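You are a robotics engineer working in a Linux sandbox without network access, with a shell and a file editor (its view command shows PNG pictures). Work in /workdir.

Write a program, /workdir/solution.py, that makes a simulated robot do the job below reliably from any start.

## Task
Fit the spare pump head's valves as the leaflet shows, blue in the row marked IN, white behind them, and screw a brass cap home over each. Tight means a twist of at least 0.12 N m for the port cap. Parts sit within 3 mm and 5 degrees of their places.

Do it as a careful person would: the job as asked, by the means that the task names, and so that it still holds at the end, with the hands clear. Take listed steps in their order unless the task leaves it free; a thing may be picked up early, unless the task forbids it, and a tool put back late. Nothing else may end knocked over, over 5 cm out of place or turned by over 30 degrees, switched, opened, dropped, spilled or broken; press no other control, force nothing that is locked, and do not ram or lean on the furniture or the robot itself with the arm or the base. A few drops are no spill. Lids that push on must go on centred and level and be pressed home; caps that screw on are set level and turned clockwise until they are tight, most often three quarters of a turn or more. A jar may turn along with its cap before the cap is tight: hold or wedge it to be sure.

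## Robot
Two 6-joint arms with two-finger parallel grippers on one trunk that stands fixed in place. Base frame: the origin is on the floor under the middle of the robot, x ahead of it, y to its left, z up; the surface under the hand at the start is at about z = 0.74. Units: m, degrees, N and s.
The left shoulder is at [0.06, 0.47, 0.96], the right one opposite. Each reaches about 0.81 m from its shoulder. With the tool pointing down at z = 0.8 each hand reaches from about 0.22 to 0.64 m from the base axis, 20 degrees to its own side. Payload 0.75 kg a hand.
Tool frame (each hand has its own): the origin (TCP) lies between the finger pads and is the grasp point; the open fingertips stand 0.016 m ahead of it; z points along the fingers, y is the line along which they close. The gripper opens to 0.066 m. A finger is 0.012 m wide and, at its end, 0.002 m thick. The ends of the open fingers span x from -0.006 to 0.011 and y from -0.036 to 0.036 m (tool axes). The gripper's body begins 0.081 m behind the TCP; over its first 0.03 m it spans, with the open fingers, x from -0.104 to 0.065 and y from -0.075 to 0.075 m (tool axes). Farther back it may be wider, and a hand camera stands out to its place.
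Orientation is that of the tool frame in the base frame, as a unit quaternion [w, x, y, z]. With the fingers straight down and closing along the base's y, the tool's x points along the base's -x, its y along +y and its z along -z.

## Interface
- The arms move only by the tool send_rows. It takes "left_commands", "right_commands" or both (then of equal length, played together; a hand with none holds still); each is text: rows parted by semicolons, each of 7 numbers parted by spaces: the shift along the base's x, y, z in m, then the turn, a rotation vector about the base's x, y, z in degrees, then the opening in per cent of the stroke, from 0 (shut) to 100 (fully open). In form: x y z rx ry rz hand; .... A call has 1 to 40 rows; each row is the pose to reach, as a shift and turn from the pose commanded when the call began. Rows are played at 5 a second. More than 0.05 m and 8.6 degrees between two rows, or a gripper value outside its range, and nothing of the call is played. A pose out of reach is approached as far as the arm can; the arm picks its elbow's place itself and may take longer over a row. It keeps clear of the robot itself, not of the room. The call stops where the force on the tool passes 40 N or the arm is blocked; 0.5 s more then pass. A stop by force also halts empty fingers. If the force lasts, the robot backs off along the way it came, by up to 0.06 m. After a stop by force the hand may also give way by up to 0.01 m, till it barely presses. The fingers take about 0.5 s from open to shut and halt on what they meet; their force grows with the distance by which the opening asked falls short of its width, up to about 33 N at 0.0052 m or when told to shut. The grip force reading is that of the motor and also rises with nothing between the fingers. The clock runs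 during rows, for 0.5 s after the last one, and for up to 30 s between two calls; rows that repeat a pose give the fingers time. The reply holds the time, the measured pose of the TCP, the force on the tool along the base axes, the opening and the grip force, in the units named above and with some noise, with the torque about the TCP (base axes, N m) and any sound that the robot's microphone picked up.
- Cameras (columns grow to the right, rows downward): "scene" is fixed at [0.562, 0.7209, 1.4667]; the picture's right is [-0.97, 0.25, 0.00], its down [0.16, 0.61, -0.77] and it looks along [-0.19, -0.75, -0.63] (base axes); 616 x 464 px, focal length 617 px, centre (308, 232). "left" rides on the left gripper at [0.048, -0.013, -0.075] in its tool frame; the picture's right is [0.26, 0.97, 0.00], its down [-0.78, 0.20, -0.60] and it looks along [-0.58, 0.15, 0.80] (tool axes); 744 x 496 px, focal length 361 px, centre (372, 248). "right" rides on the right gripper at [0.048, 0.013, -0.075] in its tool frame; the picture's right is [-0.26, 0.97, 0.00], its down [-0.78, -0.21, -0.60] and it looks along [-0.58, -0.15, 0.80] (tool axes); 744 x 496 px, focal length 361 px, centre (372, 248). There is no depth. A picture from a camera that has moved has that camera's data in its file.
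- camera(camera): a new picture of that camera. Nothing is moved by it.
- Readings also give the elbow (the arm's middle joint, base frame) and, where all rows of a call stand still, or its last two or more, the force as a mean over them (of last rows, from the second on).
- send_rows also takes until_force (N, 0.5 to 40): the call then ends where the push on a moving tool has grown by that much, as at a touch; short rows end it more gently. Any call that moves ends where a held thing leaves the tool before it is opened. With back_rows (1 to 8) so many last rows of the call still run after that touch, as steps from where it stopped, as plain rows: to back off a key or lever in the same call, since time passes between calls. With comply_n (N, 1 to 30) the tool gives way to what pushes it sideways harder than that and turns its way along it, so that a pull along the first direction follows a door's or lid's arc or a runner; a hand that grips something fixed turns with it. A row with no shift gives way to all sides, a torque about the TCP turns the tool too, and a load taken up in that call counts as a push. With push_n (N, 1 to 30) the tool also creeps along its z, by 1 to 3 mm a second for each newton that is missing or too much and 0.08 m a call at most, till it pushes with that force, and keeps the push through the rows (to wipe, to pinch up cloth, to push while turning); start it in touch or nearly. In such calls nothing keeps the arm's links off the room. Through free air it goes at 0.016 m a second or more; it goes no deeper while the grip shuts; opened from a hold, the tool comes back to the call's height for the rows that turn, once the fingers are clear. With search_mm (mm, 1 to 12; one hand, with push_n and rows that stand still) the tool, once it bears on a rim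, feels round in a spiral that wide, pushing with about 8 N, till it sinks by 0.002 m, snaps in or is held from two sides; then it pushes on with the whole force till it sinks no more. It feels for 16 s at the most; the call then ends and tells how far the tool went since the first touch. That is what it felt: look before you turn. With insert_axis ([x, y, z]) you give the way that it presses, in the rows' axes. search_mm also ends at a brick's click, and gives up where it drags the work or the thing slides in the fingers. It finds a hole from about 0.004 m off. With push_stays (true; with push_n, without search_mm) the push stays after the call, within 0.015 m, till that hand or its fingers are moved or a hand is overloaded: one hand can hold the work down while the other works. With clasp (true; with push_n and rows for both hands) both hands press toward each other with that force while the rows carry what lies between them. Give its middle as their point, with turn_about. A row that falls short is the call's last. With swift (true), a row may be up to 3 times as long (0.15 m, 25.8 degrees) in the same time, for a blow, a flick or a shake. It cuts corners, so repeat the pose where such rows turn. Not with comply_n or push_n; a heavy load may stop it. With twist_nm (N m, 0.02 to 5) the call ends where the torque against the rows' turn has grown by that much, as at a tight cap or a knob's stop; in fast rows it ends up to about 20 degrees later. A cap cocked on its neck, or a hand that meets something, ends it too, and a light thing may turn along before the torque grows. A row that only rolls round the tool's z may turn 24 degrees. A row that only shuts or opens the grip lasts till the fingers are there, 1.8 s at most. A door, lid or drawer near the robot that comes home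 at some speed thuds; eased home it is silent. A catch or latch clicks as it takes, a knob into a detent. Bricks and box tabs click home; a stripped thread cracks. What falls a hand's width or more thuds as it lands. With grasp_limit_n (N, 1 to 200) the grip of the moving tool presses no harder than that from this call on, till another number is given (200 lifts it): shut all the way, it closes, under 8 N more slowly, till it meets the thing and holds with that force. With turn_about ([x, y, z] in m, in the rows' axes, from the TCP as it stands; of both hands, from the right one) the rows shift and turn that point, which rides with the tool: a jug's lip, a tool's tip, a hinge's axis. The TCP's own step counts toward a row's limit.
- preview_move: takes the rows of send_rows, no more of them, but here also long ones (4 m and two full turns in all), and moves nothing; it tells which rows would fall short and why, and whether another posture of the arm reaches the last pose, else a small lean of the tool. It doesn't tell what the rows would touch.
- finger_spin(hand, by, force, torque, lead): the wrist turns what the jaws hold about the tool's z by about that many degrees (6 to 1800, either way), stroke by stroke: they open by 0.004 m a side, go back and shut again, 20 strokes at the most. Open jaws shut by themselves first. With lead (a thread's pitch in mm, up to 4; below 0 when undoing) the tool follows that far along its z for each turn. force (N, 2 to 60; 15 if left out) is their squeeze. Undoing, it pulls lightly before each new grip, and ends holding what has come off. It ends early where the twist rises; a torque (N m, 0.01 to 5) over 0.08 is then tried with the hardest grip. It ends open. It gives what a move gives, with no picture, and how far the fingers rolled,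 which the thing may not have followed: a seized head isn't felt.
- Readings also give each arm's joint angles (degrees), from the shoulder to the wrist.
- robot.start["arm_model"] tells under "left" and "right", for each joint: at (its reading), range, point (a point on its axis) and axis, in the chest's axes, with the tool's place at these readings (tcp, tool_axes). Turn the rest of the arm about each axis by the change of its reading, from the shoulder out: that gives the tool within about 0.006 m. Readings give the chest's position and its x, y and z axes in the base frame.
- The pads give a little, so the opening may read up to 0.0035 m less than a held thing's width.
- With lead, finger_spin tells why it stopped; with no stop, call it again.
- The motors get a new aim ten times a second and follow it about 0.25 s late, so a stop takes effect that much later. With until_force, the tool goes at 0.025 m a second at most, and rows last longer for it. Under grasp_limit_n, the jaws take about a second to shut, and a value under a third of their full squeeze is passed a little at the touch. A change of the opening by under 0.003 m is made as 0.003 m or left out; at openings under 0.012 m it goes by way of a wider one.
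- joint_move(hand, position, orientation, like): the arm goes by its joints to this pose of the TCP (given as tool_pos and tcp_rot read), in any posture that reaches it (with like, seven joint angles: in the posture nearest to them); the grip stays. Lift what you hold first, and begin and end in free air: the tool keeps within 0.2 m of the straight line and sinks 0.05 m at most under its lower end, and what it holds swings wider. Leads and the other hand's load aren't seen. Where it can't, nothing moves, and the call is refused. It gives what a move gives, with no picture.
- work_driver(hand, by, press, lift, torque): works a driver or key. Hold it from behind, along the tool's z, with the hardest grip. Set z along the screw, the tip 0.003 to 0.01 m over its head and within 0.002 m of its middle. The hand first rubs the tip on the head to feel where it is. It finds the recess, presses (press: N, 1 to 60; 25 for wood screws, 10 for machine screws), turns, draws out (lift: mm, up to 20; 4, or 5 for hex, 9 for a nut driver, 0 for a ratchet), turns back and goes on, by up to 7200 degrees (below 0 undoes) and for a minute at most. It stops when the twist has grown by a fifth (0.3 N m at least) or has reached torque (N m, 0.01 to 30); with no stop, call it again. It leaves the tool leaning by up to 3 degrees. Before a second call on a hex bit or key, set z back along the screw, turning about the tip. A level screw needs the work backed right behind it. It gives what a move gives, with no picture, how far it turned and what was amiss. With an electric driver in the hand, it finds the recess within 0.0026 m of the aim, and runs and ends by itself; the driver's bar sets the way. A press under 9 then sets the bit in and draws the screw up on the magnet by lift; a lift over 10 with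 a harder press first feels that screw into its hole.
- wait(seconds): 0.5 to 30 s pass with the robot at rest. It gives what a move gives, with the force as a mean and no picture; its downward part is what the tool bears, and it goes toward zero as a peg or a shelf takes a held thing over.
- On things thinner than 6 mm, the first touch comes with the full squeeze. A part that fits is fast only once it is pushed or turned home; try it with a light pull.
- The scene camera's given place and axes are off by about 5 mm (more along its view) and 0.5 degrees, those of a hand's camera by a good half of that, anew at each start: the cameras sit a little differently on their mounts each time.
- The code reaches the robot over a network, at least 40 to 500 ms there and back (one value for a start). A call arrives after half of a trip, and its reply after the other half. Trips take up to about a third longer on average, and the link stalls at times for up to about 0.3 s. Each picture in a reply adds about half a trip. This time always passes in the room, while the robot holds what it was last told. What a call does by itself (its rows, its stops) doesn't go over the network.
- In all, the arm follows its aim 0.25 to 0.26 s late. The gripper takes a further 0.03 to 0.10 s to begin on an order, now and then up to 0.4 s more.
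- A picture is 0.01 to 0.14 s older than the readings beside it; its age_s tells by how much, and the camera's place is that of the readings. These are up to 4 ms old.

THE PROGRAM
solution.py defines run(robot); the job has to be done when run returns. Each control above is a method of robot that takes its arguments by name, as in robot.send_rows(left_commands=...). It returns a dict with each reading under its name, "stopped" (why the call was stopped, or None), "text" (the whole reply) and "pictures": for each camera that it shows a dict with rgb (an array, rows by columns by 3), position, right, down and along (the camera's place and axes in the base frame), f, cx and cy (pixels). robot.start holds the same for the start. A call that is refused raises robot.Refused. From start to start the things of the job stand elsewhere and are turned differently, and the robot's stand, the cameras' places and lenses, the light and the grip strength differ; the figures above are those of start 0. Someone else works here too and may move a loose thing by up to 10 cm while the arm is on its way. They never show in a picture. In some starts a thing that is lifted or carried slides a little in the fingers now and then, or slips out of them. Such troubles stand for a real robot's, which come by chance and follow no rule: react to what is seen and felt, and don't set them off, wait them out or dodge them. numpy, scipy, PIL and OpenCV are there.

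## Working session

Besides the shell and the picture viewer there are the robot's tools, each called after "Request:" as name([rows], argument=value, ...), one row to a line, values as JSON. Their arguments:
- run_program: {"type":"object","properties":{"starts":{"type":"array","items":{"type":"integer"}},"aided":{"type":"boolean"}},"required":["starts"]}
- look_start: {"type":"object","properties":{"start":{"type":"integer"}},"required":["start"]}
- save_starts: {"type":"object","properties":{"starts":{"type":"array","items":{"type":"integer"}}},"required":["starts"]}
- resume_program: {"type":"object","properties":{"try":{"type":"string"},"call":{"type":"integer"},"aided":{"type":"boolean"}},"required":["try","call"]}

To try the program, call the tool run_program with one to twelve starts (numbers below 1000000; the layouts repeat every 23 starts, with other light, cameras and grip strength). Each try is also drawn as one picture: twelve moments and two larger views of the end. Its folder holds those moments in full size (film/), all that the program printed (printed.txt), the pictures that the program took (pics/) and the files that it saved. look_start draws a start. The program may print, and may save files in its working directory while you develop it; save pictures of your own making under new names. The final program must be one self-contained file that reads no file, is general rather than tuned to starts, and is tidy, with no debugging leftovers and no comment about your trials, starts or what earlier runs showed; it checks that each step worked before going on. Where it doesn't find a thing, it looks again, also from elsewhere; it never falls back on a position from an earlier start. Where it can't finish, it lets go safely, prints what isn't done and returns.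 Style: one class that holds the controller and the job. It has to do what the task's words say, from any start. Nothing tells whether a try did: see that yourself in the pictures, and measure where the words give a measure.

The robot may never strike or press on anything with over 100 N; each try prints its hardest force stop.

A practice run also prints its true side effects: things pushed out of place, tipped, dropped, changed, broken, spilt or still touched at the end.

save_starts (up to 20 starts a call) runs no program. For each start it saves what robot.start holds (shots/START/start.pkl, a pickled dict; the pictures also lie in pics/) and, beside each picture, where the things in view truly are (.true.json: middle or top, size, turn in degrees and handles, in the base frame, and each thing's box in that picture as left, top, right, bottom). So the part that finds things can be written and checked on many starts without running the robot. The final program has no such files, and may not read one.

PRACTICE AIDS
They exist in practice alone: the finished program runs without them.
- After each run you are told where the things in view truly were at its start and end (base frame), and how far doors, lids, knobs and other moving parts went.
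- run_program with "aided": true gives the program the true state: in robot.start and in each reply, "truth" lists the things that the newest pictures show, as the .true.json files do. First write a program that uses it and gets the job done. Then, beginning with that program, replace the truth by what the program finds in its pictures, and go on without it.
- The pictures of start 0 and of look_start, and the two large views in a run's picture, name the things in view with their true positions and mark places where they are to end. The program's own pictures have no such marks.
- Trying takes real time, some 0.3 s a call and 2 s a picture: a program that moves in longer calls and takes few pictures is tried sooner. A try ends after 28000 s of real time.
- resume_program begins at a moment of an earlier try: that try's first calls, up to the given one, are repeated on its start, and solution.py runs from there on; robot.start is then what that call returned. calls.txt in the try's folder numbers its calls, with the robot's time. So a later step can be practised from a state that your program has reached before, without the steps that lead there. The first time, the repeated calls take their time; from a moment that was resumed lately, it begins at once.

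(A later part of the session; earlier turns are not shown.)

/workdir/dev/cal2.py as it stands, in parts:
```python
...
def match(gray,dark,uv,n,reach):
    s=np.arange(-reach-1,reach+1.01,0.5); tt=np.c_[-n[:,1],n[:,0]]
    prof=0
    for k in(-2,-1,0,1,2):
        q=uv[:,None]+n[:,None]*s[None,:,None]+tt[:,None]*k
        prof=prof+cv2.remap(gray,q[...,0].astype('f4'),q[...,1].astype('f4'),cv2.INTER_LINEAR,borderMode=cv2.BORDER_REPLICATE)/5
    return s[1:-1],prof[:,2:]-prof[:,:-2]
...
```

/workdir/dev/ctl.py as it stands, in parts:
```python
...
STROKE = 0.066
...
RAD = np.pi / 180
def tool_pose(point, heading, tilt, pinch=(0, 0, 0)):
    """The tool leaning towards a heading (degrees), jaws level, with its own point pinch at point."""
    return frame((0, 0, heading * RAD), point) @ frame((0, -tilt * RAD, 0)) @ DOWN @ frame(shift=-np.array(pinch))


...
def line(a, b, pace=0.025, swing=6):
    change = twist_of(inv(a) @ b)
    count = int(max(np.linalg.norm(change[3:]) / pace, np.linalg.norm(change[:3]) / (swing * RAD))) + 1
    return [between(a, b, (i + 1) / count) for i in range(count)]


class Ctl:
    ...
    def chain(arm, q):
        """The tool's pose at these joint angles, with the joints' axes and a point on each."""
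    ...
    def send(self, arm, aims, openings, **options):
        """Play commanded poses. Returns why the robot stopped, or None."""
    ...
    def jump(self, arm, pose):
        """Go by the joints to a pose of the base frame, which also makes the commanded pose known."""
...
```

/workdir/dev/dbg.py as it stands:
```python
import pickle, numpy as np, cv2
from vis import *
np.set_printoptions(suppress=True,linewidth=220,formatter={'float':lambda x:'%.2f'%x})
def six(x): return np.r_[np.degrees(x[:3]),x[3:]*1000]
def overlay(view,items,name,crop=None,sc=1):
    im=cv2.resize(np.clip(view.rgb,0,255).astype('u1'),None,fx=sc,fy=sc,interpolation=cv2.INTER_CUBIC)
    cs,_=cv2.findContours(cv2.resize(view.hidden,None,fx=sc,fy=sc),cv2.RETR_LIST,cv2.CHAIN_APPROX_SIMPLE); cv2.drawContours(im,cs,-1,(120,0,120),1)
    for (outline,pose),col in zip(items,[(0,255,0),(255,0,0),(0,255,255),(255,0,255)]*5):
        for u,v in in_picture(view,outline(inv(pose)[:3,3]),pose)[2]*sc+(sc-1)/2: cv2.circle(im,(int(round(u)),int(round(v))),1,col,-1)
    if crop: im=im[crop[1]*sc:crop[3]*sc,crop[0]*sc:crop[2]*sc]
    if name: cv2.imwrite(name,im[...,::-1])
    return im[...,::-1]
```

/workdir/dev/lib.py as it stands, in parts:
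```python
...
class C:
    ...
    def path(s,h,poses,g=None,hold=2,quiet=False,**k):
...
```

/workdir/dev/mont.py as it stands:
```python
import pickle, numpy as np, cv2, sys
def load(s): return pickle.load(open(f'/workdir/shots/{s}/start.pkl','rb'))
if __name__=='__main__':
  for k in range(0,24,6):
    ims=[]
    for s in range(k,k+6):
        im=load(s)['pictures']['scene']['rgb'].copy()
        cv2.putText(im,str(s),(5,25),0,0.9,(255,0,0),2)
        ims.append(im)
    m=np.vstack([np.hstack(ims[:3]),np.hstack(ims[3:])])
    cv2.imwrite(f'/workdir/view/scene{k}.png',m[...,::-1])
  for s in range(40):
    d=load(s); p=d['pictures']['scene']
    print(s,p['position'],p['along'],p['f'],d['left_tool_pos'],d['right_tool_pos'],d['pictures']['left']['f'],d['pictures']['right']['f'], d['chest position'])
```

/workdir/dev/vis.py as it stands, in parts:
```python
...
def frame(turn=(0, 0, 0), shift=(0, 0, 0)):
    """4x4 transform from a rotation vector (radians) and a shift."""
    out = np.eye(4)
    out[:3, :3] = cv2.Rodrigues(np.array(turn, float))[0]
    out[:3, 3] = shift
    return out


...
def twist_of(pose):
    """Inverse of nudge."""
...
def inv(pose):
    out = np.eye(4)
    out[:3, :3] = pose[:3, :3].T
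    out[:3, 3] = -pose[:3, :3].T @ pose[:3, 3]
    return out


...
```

Request:
run_program(starts=[0])

```text
start 0: the program ran to its end; ended at 59 s after 43 calls; force stops 0; side effects: none; picture: runs/009_start0/film.png
truly, at the start (base frame, m): inlet valve middle [0.575, 0.164, 0.753], turned -171.0 degrees; inlet valve middle [0.614, 0.112, 0.753], turned -98.0 degrees; inlet valve middle [0.661, 0.084, 0.753], turned 91.0 degrees; outlet valve middle [0.428, -0.146, 0.753], turned -130.0 degrees; outlet valve middle [0.375, -0.048, 0.753], turned -83.0 degrees; outlet valve middle [0.413, -0.076, 0.753], turned -173.0 degrees; port cap middle [0.391, 0.195, 0.751], turned -135.0 degrees; port cap middle [0.479, 0.17, 0.751], turned 38.0 degrees; port cap middle [0.375, 0.127, 0.751], turned -136.0 degrees; port cap middle [0.436, 0.114, 0.751], turned 21.0 degrees; port cap middle [0.376, 0.027, 0.751], turned -169.0 degrees; port cap middle [0.306, 0.043, 0.751], turned -155.0 degrees; nozzle kit box middle [0.612, 0.23, 0.75], turned -42.0 degrees; brown mailer right inner wall middle [0.63, 0.34, 0.741], turned to -0.0 degrees (shut 90.0, open 0.0)
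truly, at the end (base frame, m): inlet valve middle [0.575, 0.164, 0.753], turned -171.0 degrees; inlet valve middle [0.614, 0.112, 0.753], turned -98.0 degrees; inlet valve middle [0.661, 0.084, 0.753], turned 91.0 degrees; outlet valve middle [0.428, -0.146, 0.753], turned -130.0 degrees; outlet valve middle [0.375, -0.048, 0.753], turned -83.0 degrees; outlet valve middle [0.413, -0.076, 0.753], turned -173.0 degrees; port cap middle [0.391, 0.195, 0.751], turned -135.0 degrees; port cap middle [0.479, 0.17, 0.751], turned 38.0 degrees; port cap middle [0.375, 0.127, 0.751], turned -136.0 degrees; port cap middle [0.436, 0.114, 0.751], turned 21.0 degrees; port cap middle [0.376, 0.027, 0.751], turned -169.0 degrees; port cap middle [0.306, 0.043, 0.751], turned -155.0 degrees; leaflet middle [0.692, -0.083, 0.873], turned -131.0 degrees; nozzle kit box middle [0.612, 0.23, 0.75], turned -42.0 degrees; brown mailer right inner wall middle [0.63, 0.34, 0.741], turned to -0.0 degrees (shut 90.0, open 0.0); brown mailer right wall top middle [0.654, 0.364, 0.741], turned to -0.0 degrees (shut 90.0, open 0.0)
truly, parts that move: brown mailer right inner wall turns from 90 (shut) to 0 (open) degrees: -0 at the start, -0 to -0 on the way, -0 at the end; brown mailer right wall top turns from 90 (shut) to 0 (open) degrees: -0 at the start, -0 to -0 on the way, -0 at the end
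3.5] [-0.07, 0.01, 0.03]
dn 50.3 [-0.40 -1.20 -0.60 -0.40 -0.40 -0.40] [0.35 3.12 0.31 0.28 0.47 0.24] [0.0, -0.9, -4.0] [0.14, 0.22, 0.06]
dn 51.2 [-0.80 -2.40 -1.20 -0.80 -0.80 -0.80] [0.29 2.77 0.65 -0.03 0.58 0.43] [-0.6, -0.6, -4.2] [0.12, 0.19, 0.05]
dn 52.1 [-1.20 -3.60 -1.80 -1.20 -1.20 -1.20] [0.45 2.91 0.64 -0.30 0.58 0.66] [0.0, -0.6, -4.8] [0.13, 0.19, 0.03]
t: 55.0
left_tool_pos: [0.4177, 0.1086, 0.849]
left_tcp_rot: [0.385, 0.351, 0.838, -0.162]
left_contact_force: [1.6, -1.8, 4.2]
left_ft_torque: [0.11, 0.04, -0.02]
left_grip_width: 0.0659
left_finger_force: 0.1
left_joint angles: [45.2, 22.6, 0.0, 119.0, -1.6, -10.9, 1.3]
left_elbow: [0.1801, 0.349, 1.2142]
right_tool_pos: [0.2776, -0.0828, 1.0731]
right_tcp_rot: [-0.003, -0.001, 1.0, -0.005]
right_contact_force: [1.8, 2.3, 2.1]
right_ft_torque: [-0.12, 0.0, -0.01]
right_grip_width: 0.0659
right_finger_force: 0.0
right_joint angles: [60.6, 18.2, 0.0, 62.9, 0.0, 99.6, 60.5]
right_elbow: [0.1339, -0.339, 1.2261]
left joints allow a turn about the tool's z of: [180.0, -180.0]
chest position: [0.0, -0.0, 0.9601]
chest axes: [[1.0, 0.0, 0.0], [0.0, 1.0, 0.0], [0.0, 0.0, 1.0]]
dict_keys(['stopped', 'text', 't', 'left_tool_pos', 'left_tcp_rot', 'left_contact_force', 'left_ft_torque', 'left_grip_width', 'left_finger_force', 'left_joint angles', 'left_elbow', 'right_tool_pos', 'right_tcp_rot', 'right_contact_force', 'right_ft_torque', 'right_grip_width', 'right_finger_force', 'right_joint angles', 'right_elbow', "left joints allow a turn about the tool's z of", 'chest position', 'chest axes', 'pictures'])
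t: 58.4
left_tool_pos: [0.503, -0.0041, 0.8917]
left_tcp_rot: [0.132, 0.379, 0.914, -0.054]
left_contact_force: [-6.9, 6.1, -0.1]
left_ft_torque: [-0.11, -0.17, 0.02]
left_grip_width: 0.0659
left_finger_force: 0.0
left_joint angles: [47.2, 64.5, 0.0, 16.3, -0.7, 82.9, 2.1]
left_elbow: [0.2621, 0.2531, 1.0349]
left hand out of reach, approached as far as the arm can: row 3 (row 3: the arm is stretched; short by 0.03 m and 3.0 degrees)
right_tool_pos: [0.2778, -0.083, 1.0731]
right_tcp_rot: [-0.003, -0.001, 1.0, -0.005]
right_contact_force: [1.6, 2.0, 1.1]
right_ft_torque: [-0.11, 0.02, 0.01]
right_grip_width: 0.0659
right_finger_force: 0.1
right_joint angles: [60.6, 18.2, 0.0, 63.0, 0.1, 99.6, 60.5]
right_elbow: [0.1338, -0.3389, 1.2271]
left joints allow a turn about the tool's z of: [170.0, -170.0]
chest position: [0.0, -0.0, 0.9601]
chest axes: [[1.0, 0.0, 0.0], [0.0, 1.0, 0.0], [0.0, 0.0, 1.0]]
```

```bash
cd /workdir; cat runs/009_start0/printed.txt | head -90
```

```text
[47.49 31.48 78.77 -1.48 44.83 3.26]
ramp 3.3 [2.00 6.00 3.00 2.00 2.00 2.00] [-0.13 -0.19 0.19 -0.21 -0.05 0.15] [1.8, -1.2, 2.5] [-0.2, -0.15, -0.03]
wait 4.5 [2.00 6.00 3.00 2.00 2.00 2.00] [-0.07 -0.15 0.31 -0.23 -0.06 0.24] [1.2, -1.3, 2.4] [-0.16, -0.1, 0.04]
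wait 5.7 [2.00 6.00 3.00 2.00 2.00 2.00] [-0.06 -0.12 0.35 -0.23 -0.04 0.22] [0.4, -1.0, 3.0] [-0.12, -0.1, -0.02]
wait 7.4 [2.00 6.00 3.00 2.00 2.00 2.00] [-0.05 -0.11 0.42 -0.22 -0.03 0.23] [-1.2, -0.6, 2.8] [-0.16, -0.05, 0.02]
wait 10.1 [2.00 6.00 3.00 2.00 2.00 2.00] [-0.02 -0.02 0.46 -0.23 0.07 0.23] [-0.8, 0.2, 2.5] [-0.1, -0.1, 0.03]
wait 14.8 [2.00 6.00 3.00 2.00 2.00 2.00] [-0.02 0.06 0.55 -0.23 0.07 0.24] [-0.9, 1.3, 2.2] [-0.11, -0.04, 0.02]
up 15.8 [2.15 6.45 3.23 2.15 2.15 2.15] [-0.15 0.00 0.41 -0.07 0.21 -0.01] [-1.0, 1.7, 2.5] [-0.06, -0.04, 0.01]
up 16.8 [2.30 6.90 3.45 2.30 2.30 2.30] [-0.18 0.05 0.28 -0.22 -0.04 0.04] [1.8, -2.9, 3.4] [0.11, 0.21, 0.0]
up 17.7 [2.45 7.35 3.68 2.45 2.45 2.45] [-0.19 0.18 0.10 -0.26 -0.15 -0.11] [0.7, -0.2, 3.0] [0.08, -0.03, -0.07]
up 18.6 [2.60 7.80 3.90 2.60 2.60 2.60] [-0.17 0.05 0.02 -0.23 -0.25 -0.17] [0.8, -1.3, 1.9] [-0.13, -0.17, -0.04]
dn 19.6 [2.45 7.35 3.68 2.45 2.45 2.45] [-0.03 0.57 0.22 -0.07 0.20 -0.02] [-0.7, 0.4, 1.9] [0.15, 0.05, -0.01]
dn 20.5 [2.30 6.90 3.45 2.30 2.30 2.30] [0.11 1.03 0.48 0.17 0.17 0.13] [0.3, -0.8, 1.0] [0.15, 0.22, 0.04]
dn 21.4 [2.15 6.45 3.23 2.15 2.15 2.15] [0.22 1.45 0.53 0.03 0.35 0.28] [-5.3, 5.4, -1.7] [-0.21, -0.11, 0.01]
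dn 22.3 [2.00 6.00 3.00 2.00 2.00 2.00] [0.33 1.91 0.66 -0.01 0.40 0.33] [-0.3, -0.1, -2.5] [0.1, 0.18, 0.01]
dn 23.2 [1.85 5.55 2.78 1.85 1.85 1.85] [0.24 2.33 0.84 0.11 0.30 0.38] [-2.6, 1.9, -4.0] [0.07, 0.02, 0.02]
dn 24.1 [1.70 5.10 2.55 1.70 1.70 1.70] [0.26 2.75 0.87 0.00 0.26 0.45] [-1.9, 1.4, -5.2] [-0.11, -0.02, 0.02]
dn 25.1 [1.55 4.65 2.33 1.55 1.55 1.55] [0.25 2.70 0.78 0.02 0.11 0.19] [0.6, -2.5, -3.9] [0.18, 0.11, -0.01]
dn 26.0 [1.40 4.20 2.10 1.40 1.40 1.40] [0.29 2.79 0.76 -0.01 0.27 0.04] [0.7, -1.8, -4.0] [0.14, 0.09, -0.03]
dn 27.0 [1.25 3.75 1.88 1.25 1.25 1.25] [0.04 2.65 0.85 0.03 0.34 0.10] [0.1, 0.2, -4.5] [-0.03, 0.05, 0.01]
dn 27.9 [1.10 3.30 1.65 1.10 1.10 1.10] [0.19 2.52 0.99 0.07 -0.03 -0.06] [2.6, -4.5, -3.5] [0.16, 0.19, 0.04]
dn 28.8 [0.95 2.85 1.43 0.95 0.95 0.95] [0.29 2.65 1.07 0.04 0.11 0.08] [-0.9, 1.1, -5.6] [-0.19, -0.1, 0.05]
dn 29.8 [0.80 2.40 1.20 0.80 0.80 0.80] [0.13 2.44 1.22 0.09 -0.23 0.05] [3.3, -4.5, -3.2] [0.16, 0.18, 0.0]
ramp 31.3 [-1.20 -3.60 -1.80 -1.20 -1.20 -1.20] [0.13 2.56 0.95 0.28 0.57 0.05] [0.0, 0.8, -4.3] [0.15, 0.24, 0.06]
wait 32.5 [-1.20 -3.60 -1.80 -1.20 -1.20 -1.20] [0.12 2.48 0.85 0.20 0.57 0.05] [0.8, -0.7, -4.4] [0.08, 0.2, 0.07]
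wait 33.7 [-1.20 -3.60 -1.80 -1.20 -1.20 -1.20] [0.12 2.44 0.80 0.19 0.55 0.05] [1.6, -1.5, -3.8] [0.09, 0.16, 0.0]
wait 35.4 [-1.20 -3.60 -1.80 -1.20 -1.20 -1.20] [0.11 2.37 0.74 0.19 0.55 0.04] [1.5, -1.4, -2.9] [0.09, 0.15, 0.04]
wait 38.1 [-1.20 -3.60 -1.80 -1.20 -1.20 -1.20] [0.07 2.27 0.64 0.19 0.47 0.04] [3.0, -1.7, -2.8] [0.04, 0.15, 0.05]
wait 42.8 [-1.20 -3.60 -1.80 -1.20 -1.20 -1.20] [0.04 2.15 0.51 0.19 0.45 0.04] [2.8, -2.9, -3.5] [0.1, 0.09, 0.02]
up 43.7 [-0.80 -2.40 -1.20 -0.80 -0.80 -0.80] [-0.35 0.92 0.11 0.30 0.05 -0.36] [5.2, -3.6, 2.0] [0.01, -0.1, 0.01]
up 44.6 [-0.40 -1.20 -0.60 -0.40 -0.40 -0.40] [-0.24 -0.04 0.12 -0.02 -0.25 -0.27] [2.5, -1.2, 3.2] [-0.14, -0.2, -0.04]
up 45.7 [0.00 0.00 0.00 0.00 0.00 -0.00] [-0.20 0.12 -0.09 -0.11 -0.14 -0.35] [1.2, -0.5, 2.6] [0.0, -0.14, -0.03]
up 46.6 [0.40 1.20 0.60 0.40 0.40 0.40] [-0.03 0.30 -0.45 -0.23 0.10 0.04] [0.3, -0.4, 2.9] [-0.11, -0.15, -0.03]
up 47.6 [0.80 2.40 1.20 0.80 0.80 0.80] [0.00 0.32 -0.17 -0.22 -0.04 0.25] [3.0, -1.4, 2.9] [0.06, -0.06, -0.06]
dn 48.5 [0.40 1.20 0.60 0.40 0.40 0.40] [0.19 1.51 0.46 0.19 0.40 -0.16] [-5.6, 5.1, -3.4] [-0.14, -0.16, -0.02]
dn 49.4 [0.00 0.00 0.00 0.00 0.00 -0.00] [0.32 2.73 0.08 0.28 0.54 0.04] [-1.7, 1.9, -3.5] [-0.07, 0.01, 0.03]
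dn 50.3 [-0.40 -1.20 -0.60 -0.40 -0.40 -0.40] [0.35 3.12 0.31 0.28 0.47 0.24] [0.0, -0.9, -4.0] [0.14, 0.22, 0.06]
dn 51.2 [-0.80 -2.40 -1.20 -0.80 -0.80 -0.80] [0.29 2.77 0.65 -0.03 0.58 0.43] [-0.6, -0.6, -4.2] [0.12, 0.19, 0.05]
dn 52.1 [-1.20 -3.60 -1.80 -1.20 -1.20 -1.20] [0.45 2.91 0.64 -0.30 0.58 0.66] [0.0, -0.6, -4.8] [0.13, 0.19, 0.03]
t: 55.0
left_tool_pos: [0.4177, 0.1086, 0.849]
left_tcp_rot: [0.385, 0.351, 0.838, -0.162]
left_contact_force: [1.6, -1.8, 4.2]
left_ft_torque: [0.11, 0.04, -0.02]
left_grip_width: 0.0659
left_finger_force: 0.1
left_joint angles: [45.2, 22.6, 0.0, 119.0, -1.6, -10.9, 1.3]
left_elbow: [0.1801, 0.349, 1.2142]
right_tool_pos: [0.2776, -0.0828, 1.0731]
right_tcp_rot: [-0.003, -0.001, 1.0, -0.005]
right_contact_force: [1.8, 2.3, 2.1]
right_ft_torque: [-0.12, 0.0, -0.01]
right_grip_width: 0.0659
right_finger_force: 0.0
right_joint angles: [60.6, 18.2, 0.0, 62.9, 0.0, 99.6, 60.5]
right_elbow: [0.1339, -0.339, 1.2261]
left joints allow a turn about the tool's z of: [180.0, -180.0]
chest position: [0.0, -0.0, 0.9601]
chest axes: [[1.0, 0.0, 0.0], [0.0, 1.0, 0.0], [0.0, 0.0, 1.0]]
dict_keys(['stopped', 'text', 't', 'left_tool_pos', 'left_tcp_rot', 'left_contact_force', 'left_ft_torque', 'left_grip_width', 'left_finger_force', 'left_joint angles', 'left_elbow', 'right_tool_pos', 'right_tcp_rot', 'right_contact_force', 'right_ft_torque', 'right_grip_width', 'right_finger_force', 'right_joint angles', 'right_elbow', "left joints allow a turn about the tool's z of", 'chest position', 'chest axes', 'pictures'])
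t: 58.4
left_tool_pos: [0.503, -0.0041, 0.8917]
left_tcp_rot: [0.132, 0.379, 0.914, -0.054]
left_contact_force: [-6.9, 6.1, -0.1]
left_ft_torque: [-0.11, -0.17, 0.02]
left_grip_width: 0.0659
left_finger_force: 0.0
left_joint angles: [47.2, 64.5, 0.0, 16.3, -0.7, 82.9, 2.1]
left_elbow: [0.2621, 0.2531, 1.0349]
left hand out of reach, approached as far as the arm can: row 3 (row 3: the arm is stretched; short by 0.03 m and 3.0 degrees)
right_tool_pos: [0.2778, -0.083, 1.0731]
right_tcp_rot: [-0.003, -0.001, 1.0, -0.005]
right_contact_force: [1.6, 2.0, 1.1]
right_ft_torque: [-0.11, 0.02, 0.01]
right_grip_width: 0.0659
right_finger_force: 0.1
right_joint angles: [60.6, 18.2, 0.0, 63.0, 0.1, 99.6, 60.5]
right_elbow: [0.1338, -0.3389, 1.2271]
left joints allow a turn about the tool's z of: [170.0, -170.0]
chest position: [0.0, -0.0, 0.9601]
chest axes: [[1.0, 0.0, 0.0], [0.0, 1.0, 0.0], [0.0, 0.0, 1.0]]
```

```bash
cd /workdir && cat > dev/j1.py <<'E'
import sys,re; sys.path.insert(0,'/workdir/dev')
from dbg import *; from ctl import *
from mont import load
class R: start=load(0)
c=Ctl(R); a=c.arms['left']
log=pickle.load(open('runs/009_start0/log.pkl','rb'))
L=[l for l in open('runs/009_start0/printed.txt') if re.match('(ramp|wait|up|dn)',l)]
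E=[];T=[]
for (t,qc,q),l in zip(log,L):
    g=re.findall(r'\[([^\]]*)\]',l); F=np.array(eval(g[2])); M=np.array(eval(g[3]))
    P,ax,pt=c.chain(a,q); tau=ax@M+np.cross(ax,P[:3,3]-pt)@F
    E.append((q-qc)/RAD);T.append(tau); print(l.split()[0].ljust(5),E[-1],tau)
E=np.array(E);T=np.array(T)
for j in range(6):
    p=np.polyfit(E[:,j],T[:,j],1); print(j,p,np.std(T[:,j]-np.polyval(p,E[:,j])),np.corrcoef(E[:,j],T[:,j])[0,1])
E
python3 dev/j1.py
```

```text
ramp  [-0.13 -0.19 0.19 -0.21 -0.05 0.15] [-0.29 -1.88 -1.73 -0.08 -0.77 -0.03]
wait  [-0.07 -0.15 0.31 -0.23 -0.06 0.24] [-0.08 -1.72 -1.53 0.04 -0.64 0.04]
wait  [-0.06 -0.12 0.35 -0.23 -0.04 0.22] [0.21 -1.91 -1.43 0.04 -0.50 -0.02]
wait  [-0.05 -0.11 0.42 -0.22 -0.03 0.23] [0.68 -1.61 -0.91 0.26 -0.22 0.03]
wait  [-0.02 -0.02 0.46 -0.23 0.07 0.23] [0.23 -1.39 -0.68 0.08 -0.13 0.03]
wait  [-0.02 0.06 0.55 -0.23 0.07 0.24] [-0.11 -1.07 -0.24 0.02 0.10 0.03]
up    [-0.15 0.00 0.41 -0.07 0.21 -0.01] [-0.19 -1.12 -0.15 -0.04 0.20 0.01]
up    [-0.18 0.05 0.28 -0.22 -0.04 0.04] [0.27 -2.10 -1.98 0.16 -0.58 0.02]
up    [-0.19 0.18 0.10 -0.26 -0.15 -0.11] [-0.15 -1.64 -1.06 -0.15 -0.20 -0.08]
up    [-0.17 0.05 0.02 -0.23 -0.25 -0.17] [0.16 -1.46 -1.30 -0.02 -0.58 -0.05]
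dn    [-0.03 0.57 0.22 -0.07 0.20 -0.02] [0.16 -0.73 -0.14 -0.01 0.23 -0.02]
dn    [0.11 1.03 0.48 0.17 0.17 0.13] [0.11 -0.40 -0.32 0.13 0.06 0.06]
dn    [0.22 1.45 0.53 0.03 0.35 0.28] [0.30 1.88 2.94 0.12 1.31 0.02]
dn    [0.33 1.91 0.66 -0.01 0.40 0.33] [0.15 1.53 0.97 0.11 0.31 0.02]
dn    [0.24 2.33 0.84 0.11 0.30 0.38] [0.38 2.69 2.35 0.09 0.84 0.01]
dn    [0.26 2.75 0.87 0.00 0.26 0.45] [0.27 3.04 2.25 0.13 0.56 0.03]
dn    [0.25 2.70 0.78 0.02 0.11 0.19] [0.64 1.95 0.59 0.14 -0.06 -0.02]
dn    [0.29 2.79 0.76 -0.01 0.27 0.04] [0.38 2.05 0.76 0.06 -0.00 -0.03]
dn    [0.04 2.65 0.85 0.03 0.34 0.10] [-0.12 2.46 1.44 0.03 0.25 0.02]
dn    [0.19 2.52 0.99 0.07 -0.03 -0.06] [0.52 1.47 -0.36 0.20 -0.55 0.05]
dn    [0.29 2.65 1.07 0.04 0.11 0.08] [-0.08 3.04 2.05 0.07 0.37 0.06]
dn    [0.13 2.44 1.22 0.09 -0.23 0.05] [0.29 1.32 -0.55 0.10 -0.63 0.01]
ramp  [0.13 2.56 0.95 0.28 0.57 0.05] [-0.38 2.79 2.05 0.03 0.78 0.08]
wait  [0.12 2.48 0.85 0.20 0.57 0.05] [-0.12 2.71 1.57 0.12 0.42 0.10]
wait  [0.12 2.44 0.80 0.19 0.55 0.05] [-0.06 2.29 1.02 0.05 0.14 0.02]
wait  [0.11 2.37 0.74 0.19 0.55 0.04] [-0.10 1.77 0.72 0.05 0.08 0.05]
wait  [0.07 2.27 0.64 0.19 0.47 0.04] [-0.61 1.64 0.31 -0.04 -0.18 0.08]
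wait  [0.04 2.15 0.51 0.19 0.45 0.04] [-0.01 2.03 0.40 0.01 -0.24 0.01]
up    [-0.35 0.92 0.11 0.30 0.05 -0.36] [-0.72 -1.45 -2.48 -0.27 -1.33 -0.03]
up    [-0.24 -0.04 0.12 -0.02 -0.25 -0.27] [-0.53 -2.20 -2.15 -0.22 -0.99 -0.05]
up    [-0.20 0.12 -0.09 -0.11 -0.14 -0.35] [-0.28 -1.66 -1.38 -0.19 -0.53 -0.07]
up    [-0.03 0.30 -0.45 -0.23 0.10 0.04] [0.06 -1.87 -1.36 -0.05 -0.50 -0.04]
up    [0.00 0.32 -0.17 -0.22 -0.04 0.25] [-0.67 -1.91 -1.93 -0.30 -0.76 -0.09]
dn    [0.19 1.51 0.46 0.19 0.40 -0.16] [0.43 2.41 3.29 0.09 1.43 -0.02]
dn    [0.32 2.73 0.08 0.28 0.54 0.04] [-0.05 2.17 1.95 0.07 0.69 0.05]
dn    [0.35 3.12 0.31 0.28 0.47 0.24] [0.29 2.49 1.49 0.18 0.44 0.08]
dn    [0.29 2.77 0.65 -0.03 0.58 0.43] [0.44 2.64 1.75 0.21 0.57 0.06]
dn    [0.45 2.91 0.64 -0.30 0.58 0.66] [0.21 3.00 1.91 0.15 0.59 0.04]
0 [0.88 -0.02] 0.2964260146987891 0.49366584129226826
1 [1.56 -1.67] 0.5880567095433457 0.9534678395446069
2 [2.49 -1.00] 1.2637146611080723 0.5832029522437774
3 [0.09 0.04] 0.12572169048956722 0.13148466072445478
4 [1.67 -0.33] 0.42339406424144255 0.7171718475672082
5 [0.09 0.00] 0.041776502126618736 0.42109375578773856
```

```bash
cd /workdir && cat > solution.py <<'E'
import sys; sys.path.insert(0,'/workdir/dev')
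from ctl import *; from dbg import *
import time
def run(robot):
    c=Ctl(robot); log=[]
    a=c.arms['left']
    P=tool_pose([.45,.05,.90],-45,25)
    c.jump(a,P)
    def rec(tag):
        print(tag,'%.1f'%c.reply['t'],six(twist_of(inv(P)@a.reading)),a.q/RAD)
    for i in range(8):
        c.send(a,[P],[STROKE]); rec('still')
    Q=P@frame((0,0,0.05),(0.02,0.02,-0.03))
    for i in range(14):
        c.send(a,[Q],[STROKE]); c.send(a,line(Q,P,.01),[STROKE]*9); rec('back')
    for i in range(10):
        c.send(a,line(P,Q,.01)+line(Q,P,.01),[STROKE]*19); rec('one')
    c.jump(a,Q); c.send(a,line(Q,P,.01),[STROKE]*9); rec('sync')
E
```

```text
(no output)
```

Request:
run_program(starts=[0])

```text
start 0: the program ran to its end; ended at 77 s after 49 calls; force stops 0; side effects: none; picture: runs/010_start0/film.png
truly, at the start (base frame, m): inlet valve middle [0.575, 0.164, 0.753], turned -171.0 degrees; inlet valve middle [0.614, 0.112, 0.753], turned -98.0 degrees; inlet valve middle [0.661, 0.084, 0.753], turned 91.0 degrees; outlet valve middle [0.428, -0.146, 0.753], turned -130.0 degrees; outlet valve middle [0.375, -0.048, 0.753], turned -83.0 degrees; outlet valve middle [0.413, -0.076, 0.753], turned -173.0 degrees; port cap middle [0.391, 0.195, 0.751], turned -135.0 degrees; port cap middle [0.479, 0.17, 0.751], turned 38.0 degrees; port cap middle [0.375, 0.127, 0.751], turned -136.0 degrees; port cap middle [0.436, 0.114, 0.751], turned 21.0 degrees; port cap middle [0.376, 0.027, 0.751], turned -169.0 degrees; port cap middle [0.306, 0.043, 0.751], turned -155.0 degrees; nozzle kit box middle [0.612, 0.23, 0.75], turned -42.0 degrees; brown mailer right inner wall middle [0.63, 0.34, 0.741], turned to -0.0 degrees (shut 90.0,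 open 0.0)
truly, at the end (base frame, m): inlet valve middle [0.575, 0.164, 0.753], turned -171.0 degrees; inlet valve middle [0.614, 0.112, 0.753], turned -98.0 degrees; inlet valve middle [0.661, 0.084, 0.753], turned 91.0 degrees; outlet valve middle [0.428, -0.146, 0.753], turned -130.0 degrees; outlet valve middle [0.375, -0.048, 0.753], turned -83.0 degrees; outlet valve middle [0.413, -0.076, 0.753], turned -173.0 degrees; port cap middle [0.391, 0.195, 0.751], turned -135.0 degrees; port cap middle [0.479, 0.17, 0.751], turned 38.0 degrees; port cap middle [0.375, 0.127, 0.751], turned -136.0 degrees; port cap middle [0.436, 0.114, 0.751], turned 21.0 degrees; port cap middle [0.376, 0.027, 0.751], turned -169.0 degrees; port cap middle [0.306, 0.043, 0.751], turned -155.0 degrees; nozzle kit box middle [0.612, 0.23, 0.75], turned -42.0 degrees; leaflet middle [0.692, -0.083, 0.873], turned -131.0 degrees; brown mailer right inner wall middle [0.63, 0.34, 0.741], turned to -0.0 degrees (shut 90.0, open 0.0); brown mailer right wall top middle [0.654, 0.364, 0.741], turned to -0.0 degrees (shut 90.0, open 0.0)
truly, parts that move: brown mailer right inner wall turns from 90 (shut) to 0 (open) degrees: -0 at the start, -0 to -0 on the way, -0 at the end; brown mailer right wall top turns from 90 (shut) to 0 (open) degrees: -0 at the start, -0 to -0 on the way, -0 at the end
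31.84 79.47 -1.72 45.17 3.59]
still 4.5 [-0.32 1.39 -0.13 7.72 1.20 5.67] [47.46 31.87 79.40 -1.73 45.18 3.59]
still 5.4 [-0.26 1.24 -0.14 7.67 1.06 5.58] [47.47 31.87 79.38 -1.72 45.18 3.59]
still 6.3 [-0.26 1.24 -0.14 7.44 0.99 5.58] [47.47 31.90 79.32 -1.72 45.20 3.59]
still 7.2 [-0.22 1.34 -0.15 7.20 0.92 5.58] [47.48 31.90 79.32 -1.71 45.13 3.60]
still 8.2 [-0.25 1.22 -0.10 6.80 0.99 5.55] [47.47 31.91 79.28 -1.72 45.09 3.59]
still 9.1 [-0.25 1.22 -0.10 6.67 0.85 5.61] [47.50 31.94 79.23 -1.79 45.11 3.60]
back 11.7 [0.04 0.99 -0.06 8.95 0.35 6.31] [47.41 31.63 80.14 -1.21 44.31 3.10]
back 14.3 [-0.11 1.08 0.24 7.17 2.33 4.49] [47.28 31.65 79.58 -1.51 44.97 2.89]
back 17.3 [-0.02 1.14 -0.04 6.21 1.70 4.28] [47.32 31.74 79.31 -1.39 45.11 3.10]
back 19.9 [-0.09 1.31 -0.07 7.15 0.57 3.95] [47.49 31.71 79.32 -1.61 45.40 3.49]
back 22.6 [0.09 0.99 0.19 6.65 1.48 5.06] [47.29 31.79 79.43 -1.20 44.91 2.70]
back 25.3 [0.16 1.10 0.29 8.68 2.55 5.55] [47.16 31.59 80.04 -1.10 44.53 2.40]
back 28.2 [-0.01 1.03 0.22 5.42 1.48 5.09] [47.31 31.99 78.95 -1.30 45.23 2.79]
back 30.8 [0.04 0.99 -0.06 8.21 1.98 5.22] [47.27 31.52 80.09 -1.30 44.40 3.00]
back 33.5 [-0.06 1.30 0.07 8.12 1.70 4.71] [47.32 31.64 79.67 -1.38 45.07 2.92]
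back 36.1 [0.03 1.14 0.21 7.87 2.40 3.83] [47.20 31.44 79.91 -1.20 44.80 2.60]
back 38.9 [0.03 1.14 0.21 7.31 2.40 4.98] [47.22 31.69 79.63 -1.29 44.83 2.70]
back 41.6 [0.14 1.09 0.18 7.91 2.26 5.25] [47.21 31.68 79.73 -1.18 44.81 2.61]
back 44.3 [-0.13 1.18 -0.02 8.96 1.63 4.65] [47.35 31.49 80.01 -1.49 44.80 3.20]
back 46.9 [-0.06 1.30 0.07 9.00 2.19 5.07] [47.27 31.59 79.90 -1.39 44.90 2.91]
one 49.6 [-0.25 0.87 0.01 7.63 0.92 4.83] [47.47 31.52 80.01 -1.71 44.41 3.41]
one 52.4 [-0.01 0.77 0.11 7.68 0.92 3.26] [47.38 31.24 80.21 -1.32 44.40 2.99]
one 55.1 [0.09 0.99 0.19 8.17 2.97 5.13] [47.14 31.54 80.02 -1.19 44.50 2.59]
one 57.8 [-0.07 1.18 0.23 8.59 2.55 5.37] [47.20 31.61 79.92 -1.23 44.71 2.68]
one 60.5 [-0.02 1.14 -0.04 7.39 1.84 6.15] [47.28 31.89 79.48 -1.31 44.88 3.00]
one 63.2 [0.14 1.09 0.18 7.03 2.05 5.55] [47.20 31.80 79.52 -1.09 44.81 2.51]
one 65.9 [0.04 0.99 -0.06 8.06 1.77 5.40] [47.24 31.62 79.90 -1.11 44.59 2.89]
one 68.7 [0.00 1.15 0.06 7.91 0.85 4.59] [47.41 31.61 79.73 -1.40 44.91 3.10]
one 71.4 [0.07 0.98 0.09 7.59 2.33 4.74] [47.21 31.57 79.84 -1.21 44.67 2.79]
one 74.1 [0.06 1.15 0.31 7.72 1.63 4.68] [47.30 31.64 79.67 -1.30 44.96 2.69]
sync 76.9 [-0.14 1.35 0.20 7.75 0.99 3.56] [47.42 31.53 79.62 -1.48 45.21 2.92]
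```

```bash
cd /workdir; cat runs/010_start0/printed.txt | head -90
```

```text
still 2.7 [-0.28 1.49 -0.14 8.36 1.34 5.70] [47.44 31.83 79.50 -1.71 45.20 3.59]
still 3.6 [-0.32 1.39 -0.13 8.01 1.34 5.64] [47.44 31.84 79.47 -1.72 45.17 3.59]
still 4.5 [-0.32 1.39 -0.13 7.72 1.20 5.67] [47.46 31.87 79.40 -1.73 45.18 3.59]
still 5.4 [-0.26 1.24 -0.14 7.67 1.06 5.58] [47.47 31.87 79.38 -1.72 45.18 3.59]
still 6.3 [-0.26 1.24 -0.14 7.44 0.99 5.58] [47.47 31.90 79.32 -1.72 45.20 3.59]
still 7.2 [-0.22 1.34 -0.15 7.20 0.92 5.58] [47.48 31.90 79.32 -1.71 45.13 3.60]
still 8.2 [-0.25 1.22 -0.10 6.80 0.99 5.55] [47.47 31.91 79.28 -1.72 45.09 3.59]
still 9.1 [-0.25 1.22 -0.10 6.67 0.85 5.61] [47.50 31.94 79.23 -1.79 45.11 3.60]
back 11.7 [0.04 0.99 -0.06 8.95 0.35 6.31] [47.41 31.63 80.14 -1.21 44.31 3.10]
back 14.3 [-0.11 1.08 0.24 7.17 2.33 4.49] [47.28 31.65 79.58 -1.51 44.97 2.89]
back 17.3 [-0.02 1.14 -0.04 6.21 1.70 4.28] [47.32 31.74 79.31 -1.39 45.11 3.10]
back 19.9 [-0.09 1.31 -0.07 7.15 0.57 3.95] [47.49 31.71 79.32 -1.61 45.40 3.49]
back 22.6 [0.09 0.99 0.19 6.65 1.48 5.06] [47.29 31.79 79.43 -1.20 44.91 2.70]
back 25.3 [0.16 1.10 0.29 8.68 2.55 5.55] [47.16 31.59 80.04 -1.10 44.53 2.40]
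back 28.2 [-0.01 1.03 0.22 5.42 1.48 5.09] [47.31 31.99 78.95 -1.30 45.23 2.79]
back 30.8 [0.04 0.99 -0.06 8.21 1.98 5.22] [47.27 31.52 80.09 -1.30 44.40 3.00]
back 33.5 [-0.06 1.30 0.07 8.12 1.70 4.71] [47.32 31.64 79.67 -1.38 45.07 2.92]
back 36.1 [0.03 1.14 0.21 7.87 2.40 3.83] [47.20 31.44 79.91 -1.20 44.80 2.60]
back 38.9 [0.03 1.14 0.21 7.31 2.40 4.98] [47.22 31.69 79.63 -1.29 44.83 2.70]
back 41.6 [0.14 1.09 0.18 7.91 2.26 5.25] [47.21 31.68 79.73 -1.18 44.81 2.61]
back 44.3 [-0.13 1.18 -0.02 8.96 1.63 4.65] [47.35 31.49 80.01 -1.49 44.80 3.20]
back 46.9 [-0.06 1.30 0.07 9.00 2.19 5.07] [47.27 31.59 79.90 -1.39 44.90 2.91]
one 49.6 [-0.25 0.87 0.01 7.63 0.92 4.83] [47.47 31.52 80.01 -1.71 44.41 3.41]
one 52.4 [-0.01 0.77 0.11 7.68 0.92 3.26] [47.38 31.24 80.21 -1.32 44.40 2.99]
one 55.1 [0.09 0.99 0.19 8.17 2.97 5.13] [47.14 31.54 80.02 -1.19 44.50 2.59]
one 57.8 [-0.07 1.18 0.23 8.59 2.55 5.37] [47.20 31.61 79.92 -1.23 44.71 2.68]
one 60.5 [-0.02 1.14 -0.04 7.39 1.84 6.15] [47.28 31.89 79.48 -1.31 44.88 3.00]
one 63.2 [0.14 1.09 0.18 7.03 2.05 5.55] [47.20 31.80 79.52 -1.09 44.81 2.51]
one 65.9 [0.04 0.99 -0.06 8.06 1.77 5.40] [47.24 31.62 79.90 -1.11 44.59 2.89]
one 68.7 [0.00 1.15 0.06 7.91 0.85 4.59] [47.41 31.61 79.73 -1.40 44.91 3.10]
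one 71.4 [0.07 0.98 0.09 7.59 2.33 4.74] [47.21 31.57 79.84 -1.21 44.67 2.79]
one 74.1 [0.06 1.15 0.31 7.72 1.63 4.68] [47.30 31.64 79.67 -1.30 44.96 2.69]
sync 76.9 [-0.14 1.35 0.20 7.75 0.99 3.56] [47.42 31.53 79.62 -1.48 45.21 2.92]
```

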